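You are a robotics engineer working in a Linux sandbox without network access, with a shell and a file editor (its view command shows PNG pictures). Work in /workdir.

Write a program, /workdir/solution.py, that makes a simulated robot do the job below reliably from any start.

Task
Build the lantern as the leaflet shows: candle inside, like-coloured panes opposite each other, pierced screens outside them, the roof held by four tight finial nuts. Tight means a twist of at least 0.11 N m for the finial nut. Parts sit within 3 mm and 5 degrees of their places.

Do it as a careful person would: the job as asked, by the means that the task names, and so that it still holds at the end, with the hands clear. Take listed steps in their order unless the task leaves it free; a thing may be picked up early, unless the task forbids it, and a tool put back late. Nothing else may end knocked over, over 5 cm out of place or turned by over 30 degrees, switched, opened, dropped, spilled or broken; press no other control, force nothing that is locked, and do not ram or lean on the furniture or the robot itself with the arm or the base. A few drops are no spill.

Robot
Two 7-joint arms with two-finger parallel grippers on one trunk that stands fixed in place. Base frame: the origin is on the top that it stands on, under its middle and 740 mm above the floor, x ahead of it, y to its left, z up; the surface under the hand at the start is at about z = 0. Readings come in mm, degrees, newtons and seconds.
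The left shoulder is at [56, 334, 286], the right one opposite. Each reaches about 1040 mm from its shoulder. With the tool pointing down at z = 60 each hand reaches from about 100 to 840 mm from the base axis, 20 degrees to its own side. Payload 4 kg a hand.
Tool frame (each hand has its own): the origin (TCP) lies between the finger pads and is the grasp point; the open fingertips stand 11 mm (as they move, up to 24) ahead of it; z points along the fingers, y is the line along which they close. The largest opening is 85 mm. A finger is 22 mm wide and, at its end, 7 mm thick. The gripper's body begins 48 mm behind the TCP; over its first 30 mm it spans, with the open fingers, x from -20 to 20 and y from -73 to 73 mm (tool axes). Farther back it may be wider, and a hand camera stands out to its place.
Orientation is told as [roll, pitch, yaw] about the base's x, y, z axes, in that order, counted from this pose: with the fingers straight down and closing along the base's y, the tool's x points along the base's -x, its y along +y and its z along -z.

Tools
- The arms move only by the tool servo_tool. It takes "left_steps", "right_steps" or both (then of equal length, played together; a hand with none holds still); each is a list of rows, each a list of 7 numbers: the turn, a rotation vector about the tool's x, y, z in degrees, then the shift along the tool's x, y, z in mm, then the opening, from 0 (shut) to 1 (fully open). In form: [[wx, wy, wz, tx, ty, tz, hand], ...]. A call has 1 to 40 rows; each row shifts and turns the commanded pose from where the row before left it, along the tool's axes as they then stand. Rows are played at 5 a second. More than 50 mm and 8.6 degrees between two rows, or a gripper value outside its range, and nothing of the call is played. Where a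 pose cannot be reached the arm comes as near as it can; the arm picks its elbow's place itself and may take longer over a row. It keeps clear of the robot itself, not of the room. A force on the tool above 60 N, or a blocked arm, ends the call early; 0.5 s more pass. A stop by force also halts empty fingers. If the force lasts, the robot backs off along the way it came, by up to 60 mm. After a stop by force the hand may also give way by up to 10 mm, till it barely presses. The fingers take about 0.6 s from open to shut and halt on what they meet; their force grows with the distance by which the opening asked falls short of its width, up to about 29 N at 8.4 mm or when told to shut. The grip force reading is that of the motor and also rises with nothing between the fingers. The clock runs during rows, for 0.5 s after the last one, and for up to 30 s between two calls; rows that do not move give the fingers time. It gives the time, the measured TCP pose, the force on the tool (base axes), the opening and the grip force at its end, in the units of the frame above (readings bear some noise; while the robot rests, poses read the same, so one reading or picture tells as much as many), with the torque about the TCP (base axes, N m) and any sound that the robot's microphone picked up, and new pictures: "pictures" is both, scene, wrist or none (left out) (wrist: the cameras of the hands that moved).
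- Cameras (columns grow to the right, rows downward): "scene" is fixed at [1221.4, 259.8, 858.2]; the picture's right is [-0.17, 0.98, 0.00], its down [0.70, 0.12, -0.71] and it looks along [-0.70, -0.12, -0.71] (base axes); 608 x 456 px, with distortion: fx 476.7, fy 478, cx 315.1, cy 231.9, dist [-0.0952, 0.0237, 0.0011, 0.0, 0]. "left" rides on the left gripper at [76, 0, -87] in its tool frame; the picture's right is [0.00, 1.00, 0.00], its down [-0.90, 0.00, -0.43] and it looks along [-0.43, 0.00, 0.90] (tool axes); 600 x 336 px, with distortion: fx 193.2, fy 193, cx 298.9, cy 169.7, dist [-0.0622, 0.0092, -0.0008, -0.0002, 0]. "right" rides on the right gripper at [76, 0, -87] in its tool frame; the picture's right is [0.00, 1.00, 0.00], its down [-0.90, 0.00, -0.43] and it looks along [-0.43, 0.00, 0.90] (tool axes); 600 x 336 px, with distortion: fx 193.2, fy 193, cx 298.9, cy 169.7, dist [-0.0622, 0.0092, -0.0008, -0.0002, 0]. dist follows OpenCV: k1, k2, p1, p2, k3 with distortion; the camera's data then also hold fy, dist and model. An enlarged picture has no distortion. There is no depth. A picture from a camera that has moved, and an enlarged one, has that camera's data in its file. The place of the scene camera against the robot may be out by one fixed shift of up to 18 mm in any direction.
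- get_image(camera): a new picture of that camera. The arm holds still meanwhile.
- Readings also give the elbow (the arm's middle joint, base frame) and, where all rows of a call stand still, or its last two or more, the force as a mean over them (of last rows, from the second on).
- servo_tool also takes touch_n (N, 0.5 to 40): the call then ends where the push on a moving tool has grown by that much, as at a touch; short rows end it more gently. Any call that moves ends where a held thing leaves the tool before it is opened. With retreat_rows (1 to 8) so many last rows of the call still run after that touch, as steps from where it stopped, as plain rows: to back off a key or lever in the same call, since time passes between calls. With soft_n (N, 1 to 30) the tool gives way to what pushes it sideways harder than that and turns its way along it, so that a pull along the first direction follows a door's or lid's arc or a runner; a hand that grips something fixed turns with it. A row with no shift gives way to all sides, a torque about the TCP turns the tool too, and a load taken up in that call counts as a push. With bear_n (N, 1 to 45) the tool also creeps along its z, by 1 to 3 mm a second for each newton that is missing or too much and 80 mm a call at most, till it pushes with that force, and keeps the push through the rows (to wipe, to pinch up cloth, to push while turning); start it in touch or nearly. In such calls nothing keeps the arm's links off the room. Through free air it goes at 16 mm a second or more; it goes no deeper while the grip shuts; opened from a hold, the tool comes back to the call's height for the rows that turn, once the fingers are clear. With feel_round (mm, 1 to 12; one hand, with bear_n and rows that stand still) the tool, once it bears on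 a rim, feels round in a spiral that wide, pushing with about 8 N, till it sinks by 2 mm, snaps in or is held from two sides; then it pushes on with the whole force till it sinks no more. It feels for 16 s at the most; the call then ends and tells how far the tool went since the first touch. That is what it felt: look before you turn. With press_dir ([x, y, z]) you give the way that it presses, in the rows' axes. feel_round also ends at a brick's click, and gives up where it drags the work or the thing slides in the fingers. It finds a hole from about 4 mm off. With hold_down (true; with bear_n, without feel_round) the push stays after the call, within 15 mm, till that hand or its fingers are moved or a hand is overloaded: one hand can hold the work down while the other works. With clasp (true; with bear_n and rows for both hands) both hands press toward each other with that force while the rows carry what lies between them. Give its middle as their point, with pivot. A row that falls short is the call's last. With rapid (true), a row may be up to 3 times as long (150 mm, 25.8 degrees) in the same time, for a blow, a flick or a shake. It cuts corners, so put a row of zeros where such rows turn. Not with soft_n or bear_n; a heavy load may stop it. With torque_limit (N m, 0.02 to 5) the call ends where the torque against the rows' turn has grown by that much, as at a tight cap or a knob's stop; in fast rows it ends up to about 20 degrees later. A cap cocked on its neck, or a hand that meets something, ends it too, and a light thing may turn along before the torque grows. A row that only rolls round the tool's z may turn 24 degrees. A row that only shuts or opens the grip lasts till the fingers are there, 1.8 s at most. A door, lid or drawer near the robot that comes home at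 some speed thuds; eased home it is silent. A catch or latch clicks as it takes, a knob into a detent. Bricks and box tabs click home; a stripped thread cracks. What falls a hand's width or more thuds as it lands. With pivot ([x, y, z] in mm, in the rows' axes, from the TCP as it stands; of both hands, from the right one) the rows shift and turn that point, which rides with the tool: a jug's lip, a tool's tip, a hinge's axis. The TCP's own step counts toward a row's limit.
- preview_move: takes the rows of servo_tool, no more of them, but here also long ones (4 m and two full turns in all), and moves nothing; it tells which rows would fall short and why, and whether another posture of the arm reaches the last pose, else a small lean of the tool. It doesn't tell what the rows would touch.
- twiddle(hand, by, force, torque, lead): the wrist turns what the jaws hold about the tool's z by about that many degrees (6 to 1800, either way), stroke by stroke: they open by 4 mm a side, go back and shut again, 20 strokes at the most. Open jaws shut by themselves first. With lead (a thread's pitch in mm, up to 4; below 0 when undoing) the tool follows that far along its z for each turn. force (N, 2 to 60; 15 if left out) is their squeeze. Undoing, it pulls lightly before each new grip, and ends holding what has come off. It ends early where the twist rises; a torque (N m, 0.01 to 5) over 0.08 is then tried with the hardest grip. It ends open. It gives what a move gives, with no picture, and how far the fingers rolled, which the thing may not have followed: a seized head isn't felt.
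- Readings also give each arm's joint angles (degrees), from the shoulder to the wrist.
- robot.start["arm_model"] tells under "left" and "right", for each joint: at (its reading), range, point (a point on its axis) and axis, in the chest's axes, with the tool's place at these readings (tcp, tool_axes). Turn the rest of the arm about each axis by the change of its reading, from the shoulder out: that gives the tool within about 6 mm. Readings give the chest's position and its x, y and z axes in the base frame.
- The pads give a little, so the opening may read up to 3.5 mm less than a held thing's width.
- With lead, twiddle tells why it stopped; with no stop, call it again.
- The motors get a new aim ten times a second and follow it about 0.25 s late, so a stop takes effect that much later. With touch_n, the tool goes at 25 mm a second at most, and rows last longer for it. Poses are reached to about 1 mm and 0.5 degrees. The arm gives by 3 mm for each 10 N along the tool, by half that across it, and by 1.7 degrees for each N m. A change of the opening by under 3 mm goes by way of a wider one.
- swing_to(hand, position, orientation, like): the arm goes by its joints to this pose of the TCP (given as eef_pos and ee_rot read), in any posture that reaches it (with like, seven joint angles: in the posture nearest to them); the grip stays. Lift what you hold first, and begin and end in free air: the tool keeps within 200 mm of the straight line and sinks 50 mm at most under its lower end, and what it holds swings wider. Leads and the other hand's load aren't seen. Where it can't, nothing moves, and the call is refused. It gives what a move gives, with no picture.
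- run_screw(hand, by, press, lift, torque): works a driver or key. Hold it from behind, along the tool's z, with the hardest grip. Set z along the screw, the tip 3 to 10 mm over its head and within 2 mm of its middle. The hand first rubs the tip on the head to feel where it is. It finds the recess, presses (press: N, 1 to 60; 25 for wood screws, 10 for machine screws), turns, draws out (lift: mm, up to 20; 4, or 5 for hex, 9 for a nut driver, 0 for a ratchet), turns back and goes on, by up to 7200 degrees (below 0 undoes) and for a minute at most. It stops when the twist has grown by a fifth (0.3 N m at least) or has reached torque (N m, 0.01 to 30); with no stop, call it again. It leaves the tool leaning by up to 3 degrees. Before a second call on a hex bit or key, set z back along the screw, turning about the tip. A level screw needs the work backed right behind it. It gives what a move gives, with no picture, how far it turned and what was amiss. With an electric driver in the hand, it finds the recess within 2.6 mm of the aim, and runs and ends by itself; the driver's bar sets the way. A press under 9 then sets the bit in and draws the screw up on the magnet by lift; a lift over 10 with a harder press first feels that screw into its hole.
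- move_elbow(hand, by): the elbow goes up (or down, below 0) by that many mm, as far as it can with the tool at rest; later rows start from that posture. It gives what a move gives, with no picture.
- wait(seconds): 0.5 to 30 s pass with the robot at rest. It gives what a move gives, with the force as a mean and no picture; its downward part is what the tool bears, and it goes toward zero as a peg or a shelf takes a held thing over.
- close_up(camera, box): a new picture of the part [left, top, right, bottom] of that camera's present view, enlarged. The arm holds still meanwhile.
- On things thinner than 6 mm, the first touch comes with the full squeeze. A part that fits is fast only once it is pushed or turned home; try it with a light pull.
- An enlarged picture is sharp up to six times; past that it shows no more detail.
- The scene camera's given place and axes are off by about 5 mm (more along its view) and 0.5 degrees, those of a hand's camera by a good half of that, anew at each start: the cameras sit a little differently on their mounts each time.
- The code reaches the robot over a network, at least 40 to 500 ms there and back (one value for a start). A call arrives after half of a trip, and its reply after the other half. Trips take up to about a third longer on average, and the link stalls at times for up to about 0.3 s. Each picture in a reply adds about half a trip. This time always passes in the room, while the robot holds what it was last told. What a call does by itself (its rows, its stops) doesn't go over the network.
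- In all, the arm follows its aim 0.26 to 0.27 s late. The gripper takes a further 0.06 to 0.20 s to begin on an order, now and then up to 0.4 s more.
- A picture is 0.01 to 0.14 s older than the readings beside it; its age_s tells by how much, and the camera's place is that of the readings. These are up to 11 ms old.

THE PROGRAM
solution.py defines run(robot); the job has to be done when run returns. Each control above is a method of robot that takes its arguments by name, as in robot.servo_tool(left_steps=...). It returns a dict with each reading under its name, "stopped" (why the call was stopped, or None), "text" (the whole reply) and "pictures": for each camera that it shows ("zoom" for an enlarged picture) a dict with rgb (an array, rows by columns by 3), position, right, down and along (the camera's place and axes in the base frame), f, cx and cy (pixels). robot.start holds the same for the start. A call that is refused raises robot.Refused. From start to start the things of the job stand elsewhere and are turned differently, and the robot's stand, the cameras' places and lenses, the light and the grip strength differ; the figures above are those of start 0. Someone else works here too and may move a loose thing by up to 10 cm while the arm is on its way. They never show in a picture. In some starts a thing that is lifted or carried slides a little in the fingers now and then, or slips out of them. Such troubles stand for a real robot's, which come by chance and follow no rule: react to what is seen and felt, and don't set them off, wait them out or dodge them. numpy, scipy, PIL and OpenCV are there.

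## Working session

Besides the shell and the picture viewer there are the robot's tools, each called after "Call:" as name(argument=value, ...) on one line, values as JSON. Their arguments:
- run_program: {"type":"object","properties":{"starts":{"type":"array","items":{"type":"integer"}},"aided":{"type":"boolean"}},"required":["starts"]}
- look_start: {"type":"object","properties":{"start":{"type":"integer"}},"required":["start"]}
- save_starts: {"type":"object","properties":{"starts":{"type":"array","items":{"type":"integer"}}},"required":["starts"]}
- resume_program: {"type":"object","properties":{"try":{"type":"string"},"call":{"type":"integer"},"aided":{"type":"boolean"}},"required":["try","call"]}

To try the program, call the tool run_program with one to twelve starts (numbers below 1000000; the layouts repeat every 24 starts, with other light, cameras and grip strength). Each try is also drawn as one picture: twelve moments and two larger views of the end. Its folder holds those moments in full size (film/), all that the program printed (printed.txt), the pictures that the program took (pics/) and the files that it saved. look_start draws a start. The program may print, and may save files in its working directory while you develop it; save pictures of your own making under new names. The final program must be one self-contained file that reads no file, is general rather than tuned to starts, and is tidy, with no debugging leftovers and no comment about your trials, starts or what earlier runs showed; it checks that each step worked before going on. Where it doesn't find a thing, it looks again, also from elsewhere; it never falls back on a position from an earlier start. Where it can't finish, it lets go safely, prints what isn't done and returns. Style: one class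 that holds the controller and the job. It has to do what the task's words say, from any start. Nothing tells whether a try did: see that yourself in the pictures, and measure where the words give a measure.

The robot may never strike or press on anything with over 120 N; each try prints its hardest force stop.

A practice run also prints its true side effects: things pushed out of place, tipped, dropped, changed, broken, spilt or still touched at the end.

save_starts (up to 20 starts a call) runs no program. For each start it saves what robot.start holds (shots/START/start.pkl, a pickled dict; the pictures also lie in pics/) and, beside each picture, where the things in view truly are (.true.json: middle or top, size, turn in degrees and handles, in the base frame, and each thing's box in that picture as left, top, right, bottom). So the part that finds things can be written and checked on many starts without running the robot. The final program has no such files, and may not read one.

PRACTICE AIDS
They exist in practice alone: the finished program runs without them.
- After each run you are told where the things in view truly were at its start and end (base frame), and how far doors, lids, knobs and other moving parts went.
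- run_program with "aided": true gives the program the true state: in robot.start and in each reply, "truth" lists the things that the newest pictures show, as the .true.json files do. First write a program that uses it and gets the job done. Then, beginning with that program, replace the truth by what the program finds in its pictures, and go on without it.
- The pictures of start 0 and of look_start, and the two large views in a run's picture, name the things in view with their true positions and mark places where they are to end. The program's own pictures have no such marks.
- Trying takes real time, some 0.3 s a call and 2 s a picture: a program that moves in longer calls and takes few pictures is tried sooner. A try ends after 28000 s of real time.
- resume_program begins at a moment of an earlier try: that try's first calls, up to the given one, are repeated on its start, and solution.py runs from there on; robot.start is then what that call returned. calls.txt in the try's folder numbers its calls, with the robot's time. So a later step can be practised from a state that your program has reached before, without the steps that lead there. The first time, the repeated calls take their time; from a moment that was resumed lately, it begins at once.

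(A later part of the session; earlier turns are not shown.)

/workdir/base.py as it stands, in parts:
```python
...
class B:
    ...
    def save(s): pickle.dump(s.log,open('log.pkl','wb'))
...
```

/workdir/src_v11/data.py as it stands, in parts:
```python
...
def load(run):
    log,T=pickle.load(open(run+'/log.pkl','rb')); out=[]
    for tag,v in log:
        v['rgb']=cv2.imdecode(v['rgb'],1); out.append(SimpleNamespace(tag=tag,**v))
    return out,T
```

View /workdir/pics/end045.png

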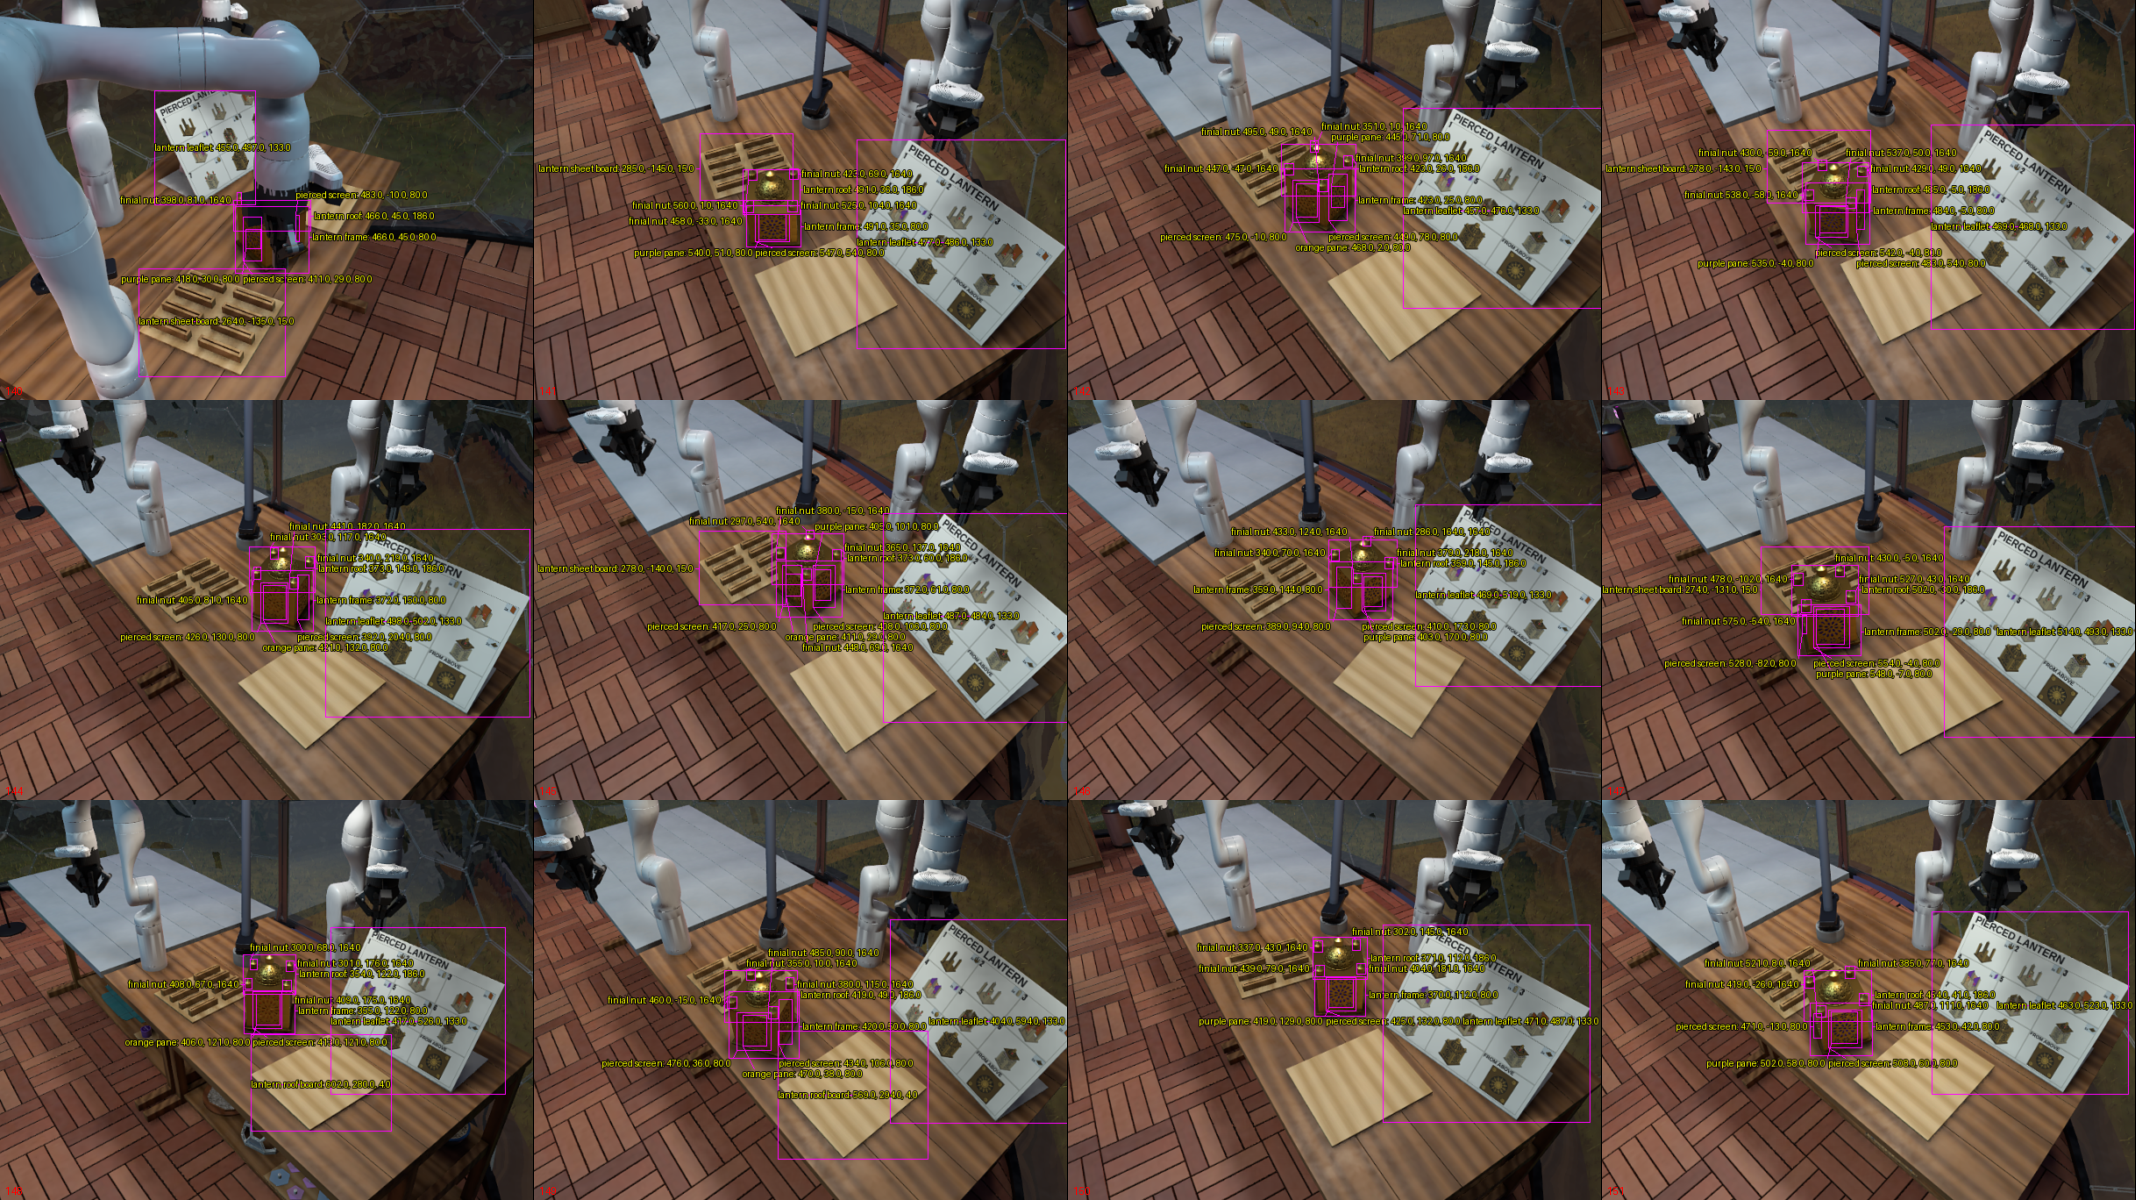

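View /workdir/pics/in045.png

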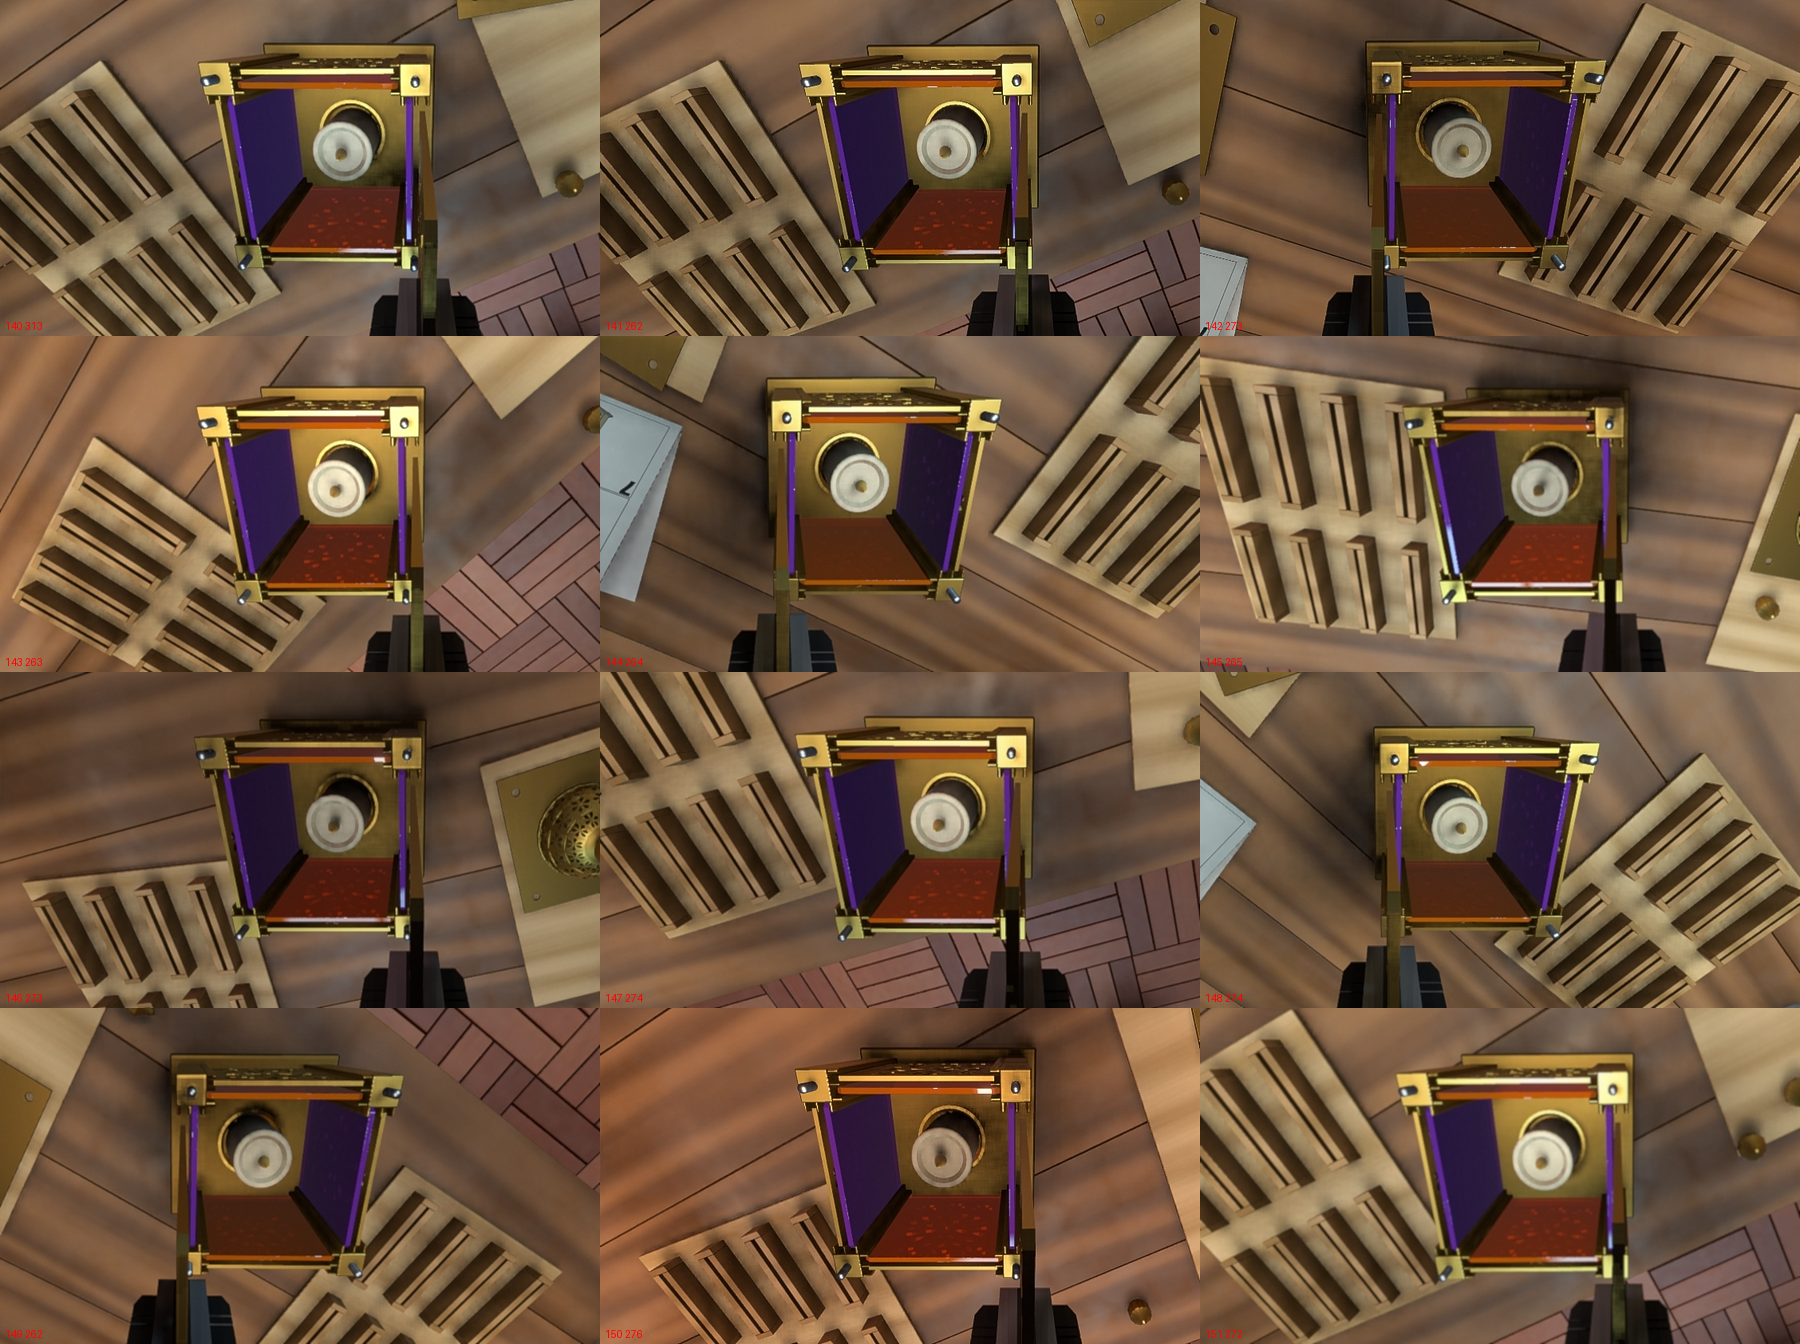

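View /workdir/pics/e140.png

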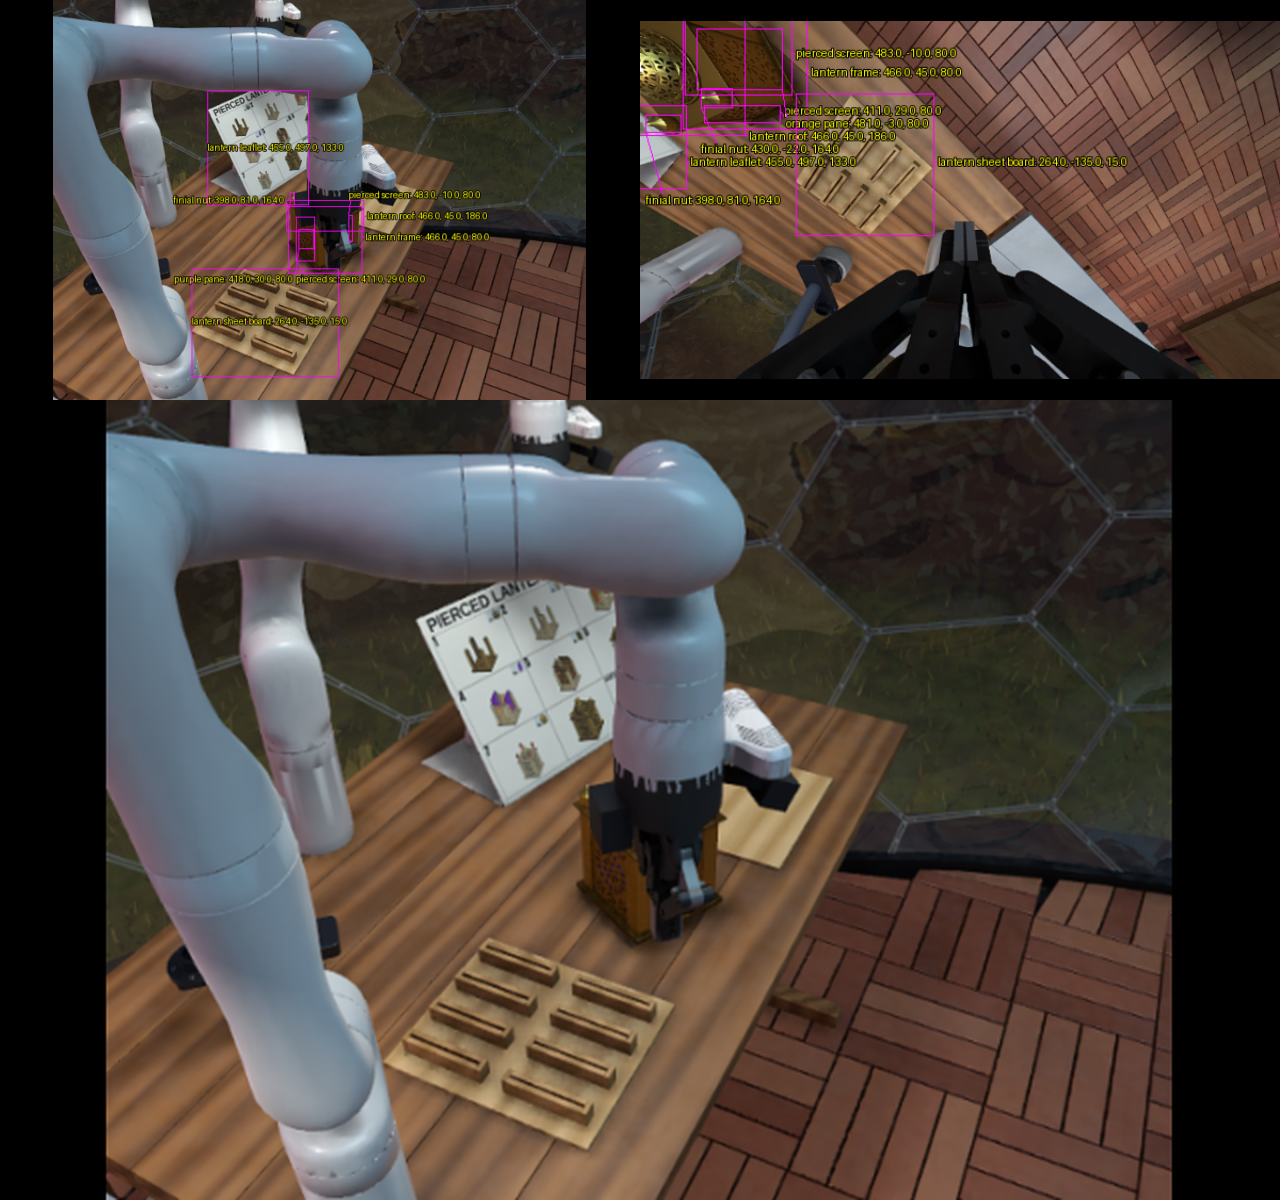

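```bash
cd /workdir && grep twiddle runs/045_start140/calls.txt | tr '\n' ';'; ls runs/045_start140/film; python3 - <<'E'
from PIL import Image, ImageDraw
import json,glob,numpy as np
c=sorted(glob.glob('runs/045_start140/pics/*_zoom.json'))
sel=[]
for p in c[-34:]:
    j=json.load(open(p)); pos=np.array(j['position'])
    if np.hypot(*(pos[:2]-(466,45)))<260: sel.append((p,pos))
sel=sel[-8:]
films=sorted(glob.glob('runs/045_start140/film/*.png'))[-5:-1]
M=Image.new('RGB',(600*3,336*4))
for i,(p,pos) in enumerate(sel):
    im=Image.open(p[:-5]+'.png').resize((600,336)); ImageDraw.Draw(im).text((5,320),f'{p[-13:-10]} {pos}',fill='red'); M.paste(im,(600*(i%3),336*(i//3)))
for i,p in enumerate(films,8):
    im=Image.open(p).crop((200,110,500,278)).resize((600,336)); ImageDraw.Draw(im).text((5,320),p[-12:],fill='red'); M.paste(im,(600*(i%3),336*(i//3)))
M.save('pics/n140.png')
E
```

```text
324 751.1 s twiddle;325 821.5 s twiddle;326 860.1 s twiddle;358 993.8 s twiddle;359 1064.8 s twiddle;360 1102.3 s twiddle;413 1277.0 s twiddle;414 1348.0 s twiddle;415 1385.2 s twiddle;468 1558.3 s twiddle;469 1629.6 s twiddle;470 1667.1 s twiddle;00_0s.png
01_44s.png
02_84s.png
03_140s.png
04_196s.png
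05_318s.png
06_451s.png
07_659s.png
08_866s.png
09_1122s.png
10_1348s.png
11_1681s.png
```

View /workdir/pics/n140.png

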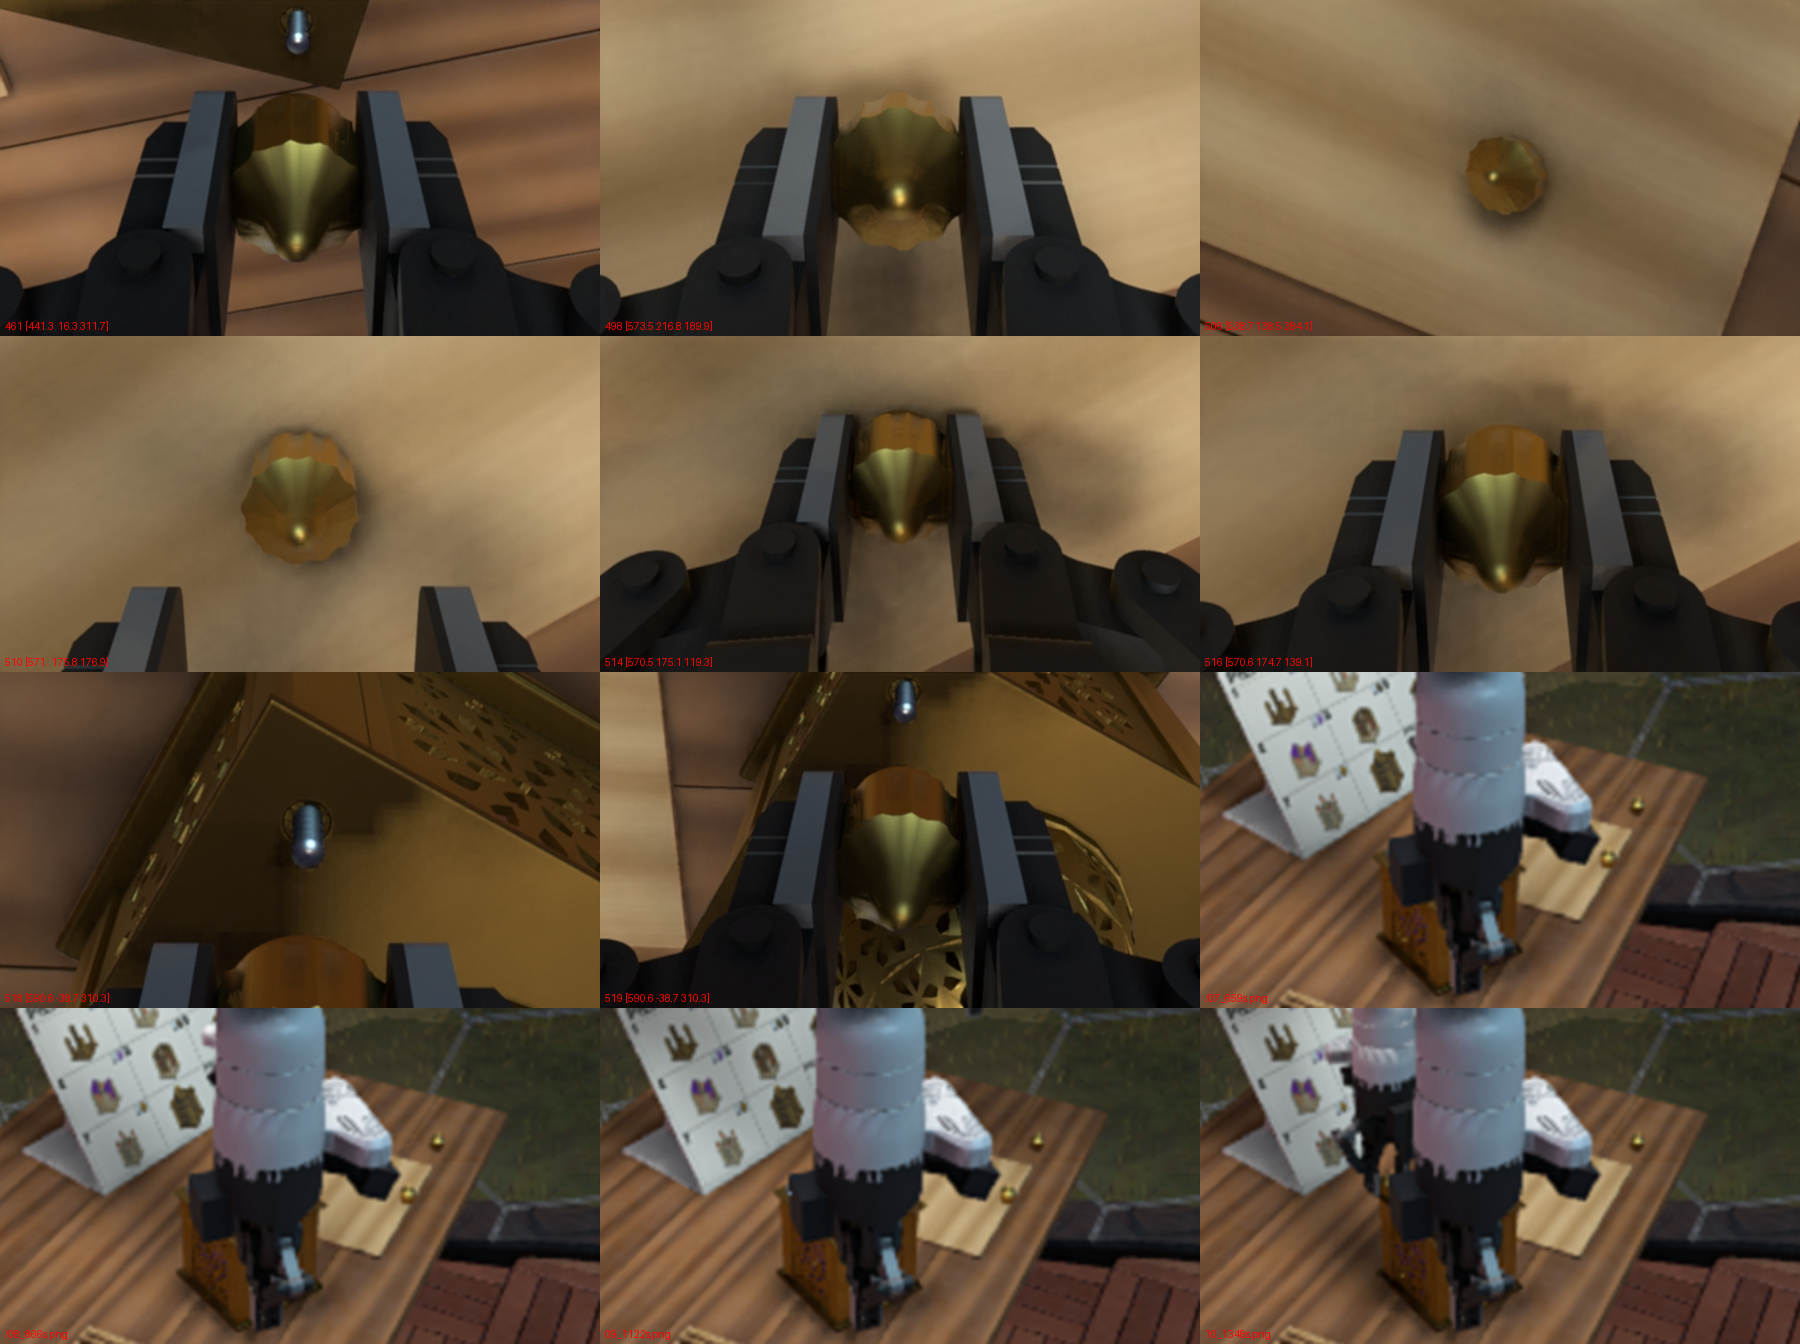

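```bash
cd /workdir && python3 - <<'E'
from PIL import Image, ImageDraw
import json,glob,numpy as np
P=np.array([502,112,168.]); out=[]
for p in sorted(glob.glob('runs/045_start140/pics/*.json')):
    j=json.load(open(p)); n=int(p.split('/')[-1][:3])
    d=P-j['position']; z=d@j['along']
    if n<350 or z<10: continue
    u,v=j['f']*(d@j['right'])/z+j['cx'],j['f']*(d@j['down'])/z+j['cy']
    im=Image.open(p[:-5]+'.png').convert('RGB')
    if -20<u<im.size[0]+20 and -20<v<im.size[1]+20:
        print(p,round(u),round(v)); ImageDraw.Draw(im).ellipse((u-40,v-40,u+40,v+40),outline='red'); ImageDraw.Draw(im).text((5,5),str(n),fill='red'); out.append(im.resize((600,336)))
M=Image.new('RGB',(1800,336*((len(out)+2)//3 or 1)))
for i,im in enumerate(out): M.paste(im,(600*(i%3),336*(i//3)))
M.save('pics/n140b.png')
E
cmp solution.py final_v11.py && echo same
```

```text
runs/045_start140/pics/363_zoom.json 307 218
runs/045_start140/pics/364_zoom.json 301 53
same
```

View /workdir/pics/n140b.png

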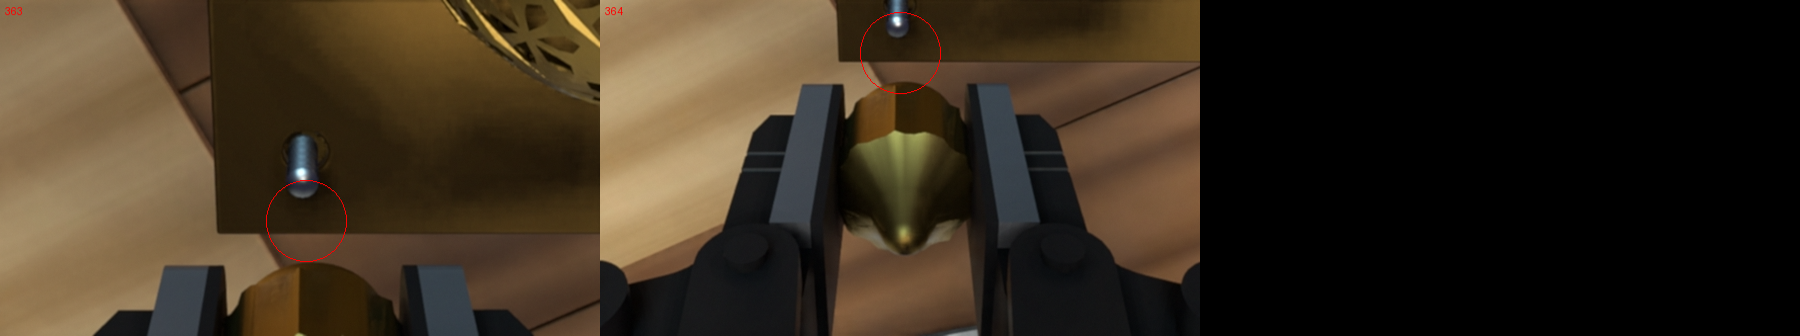

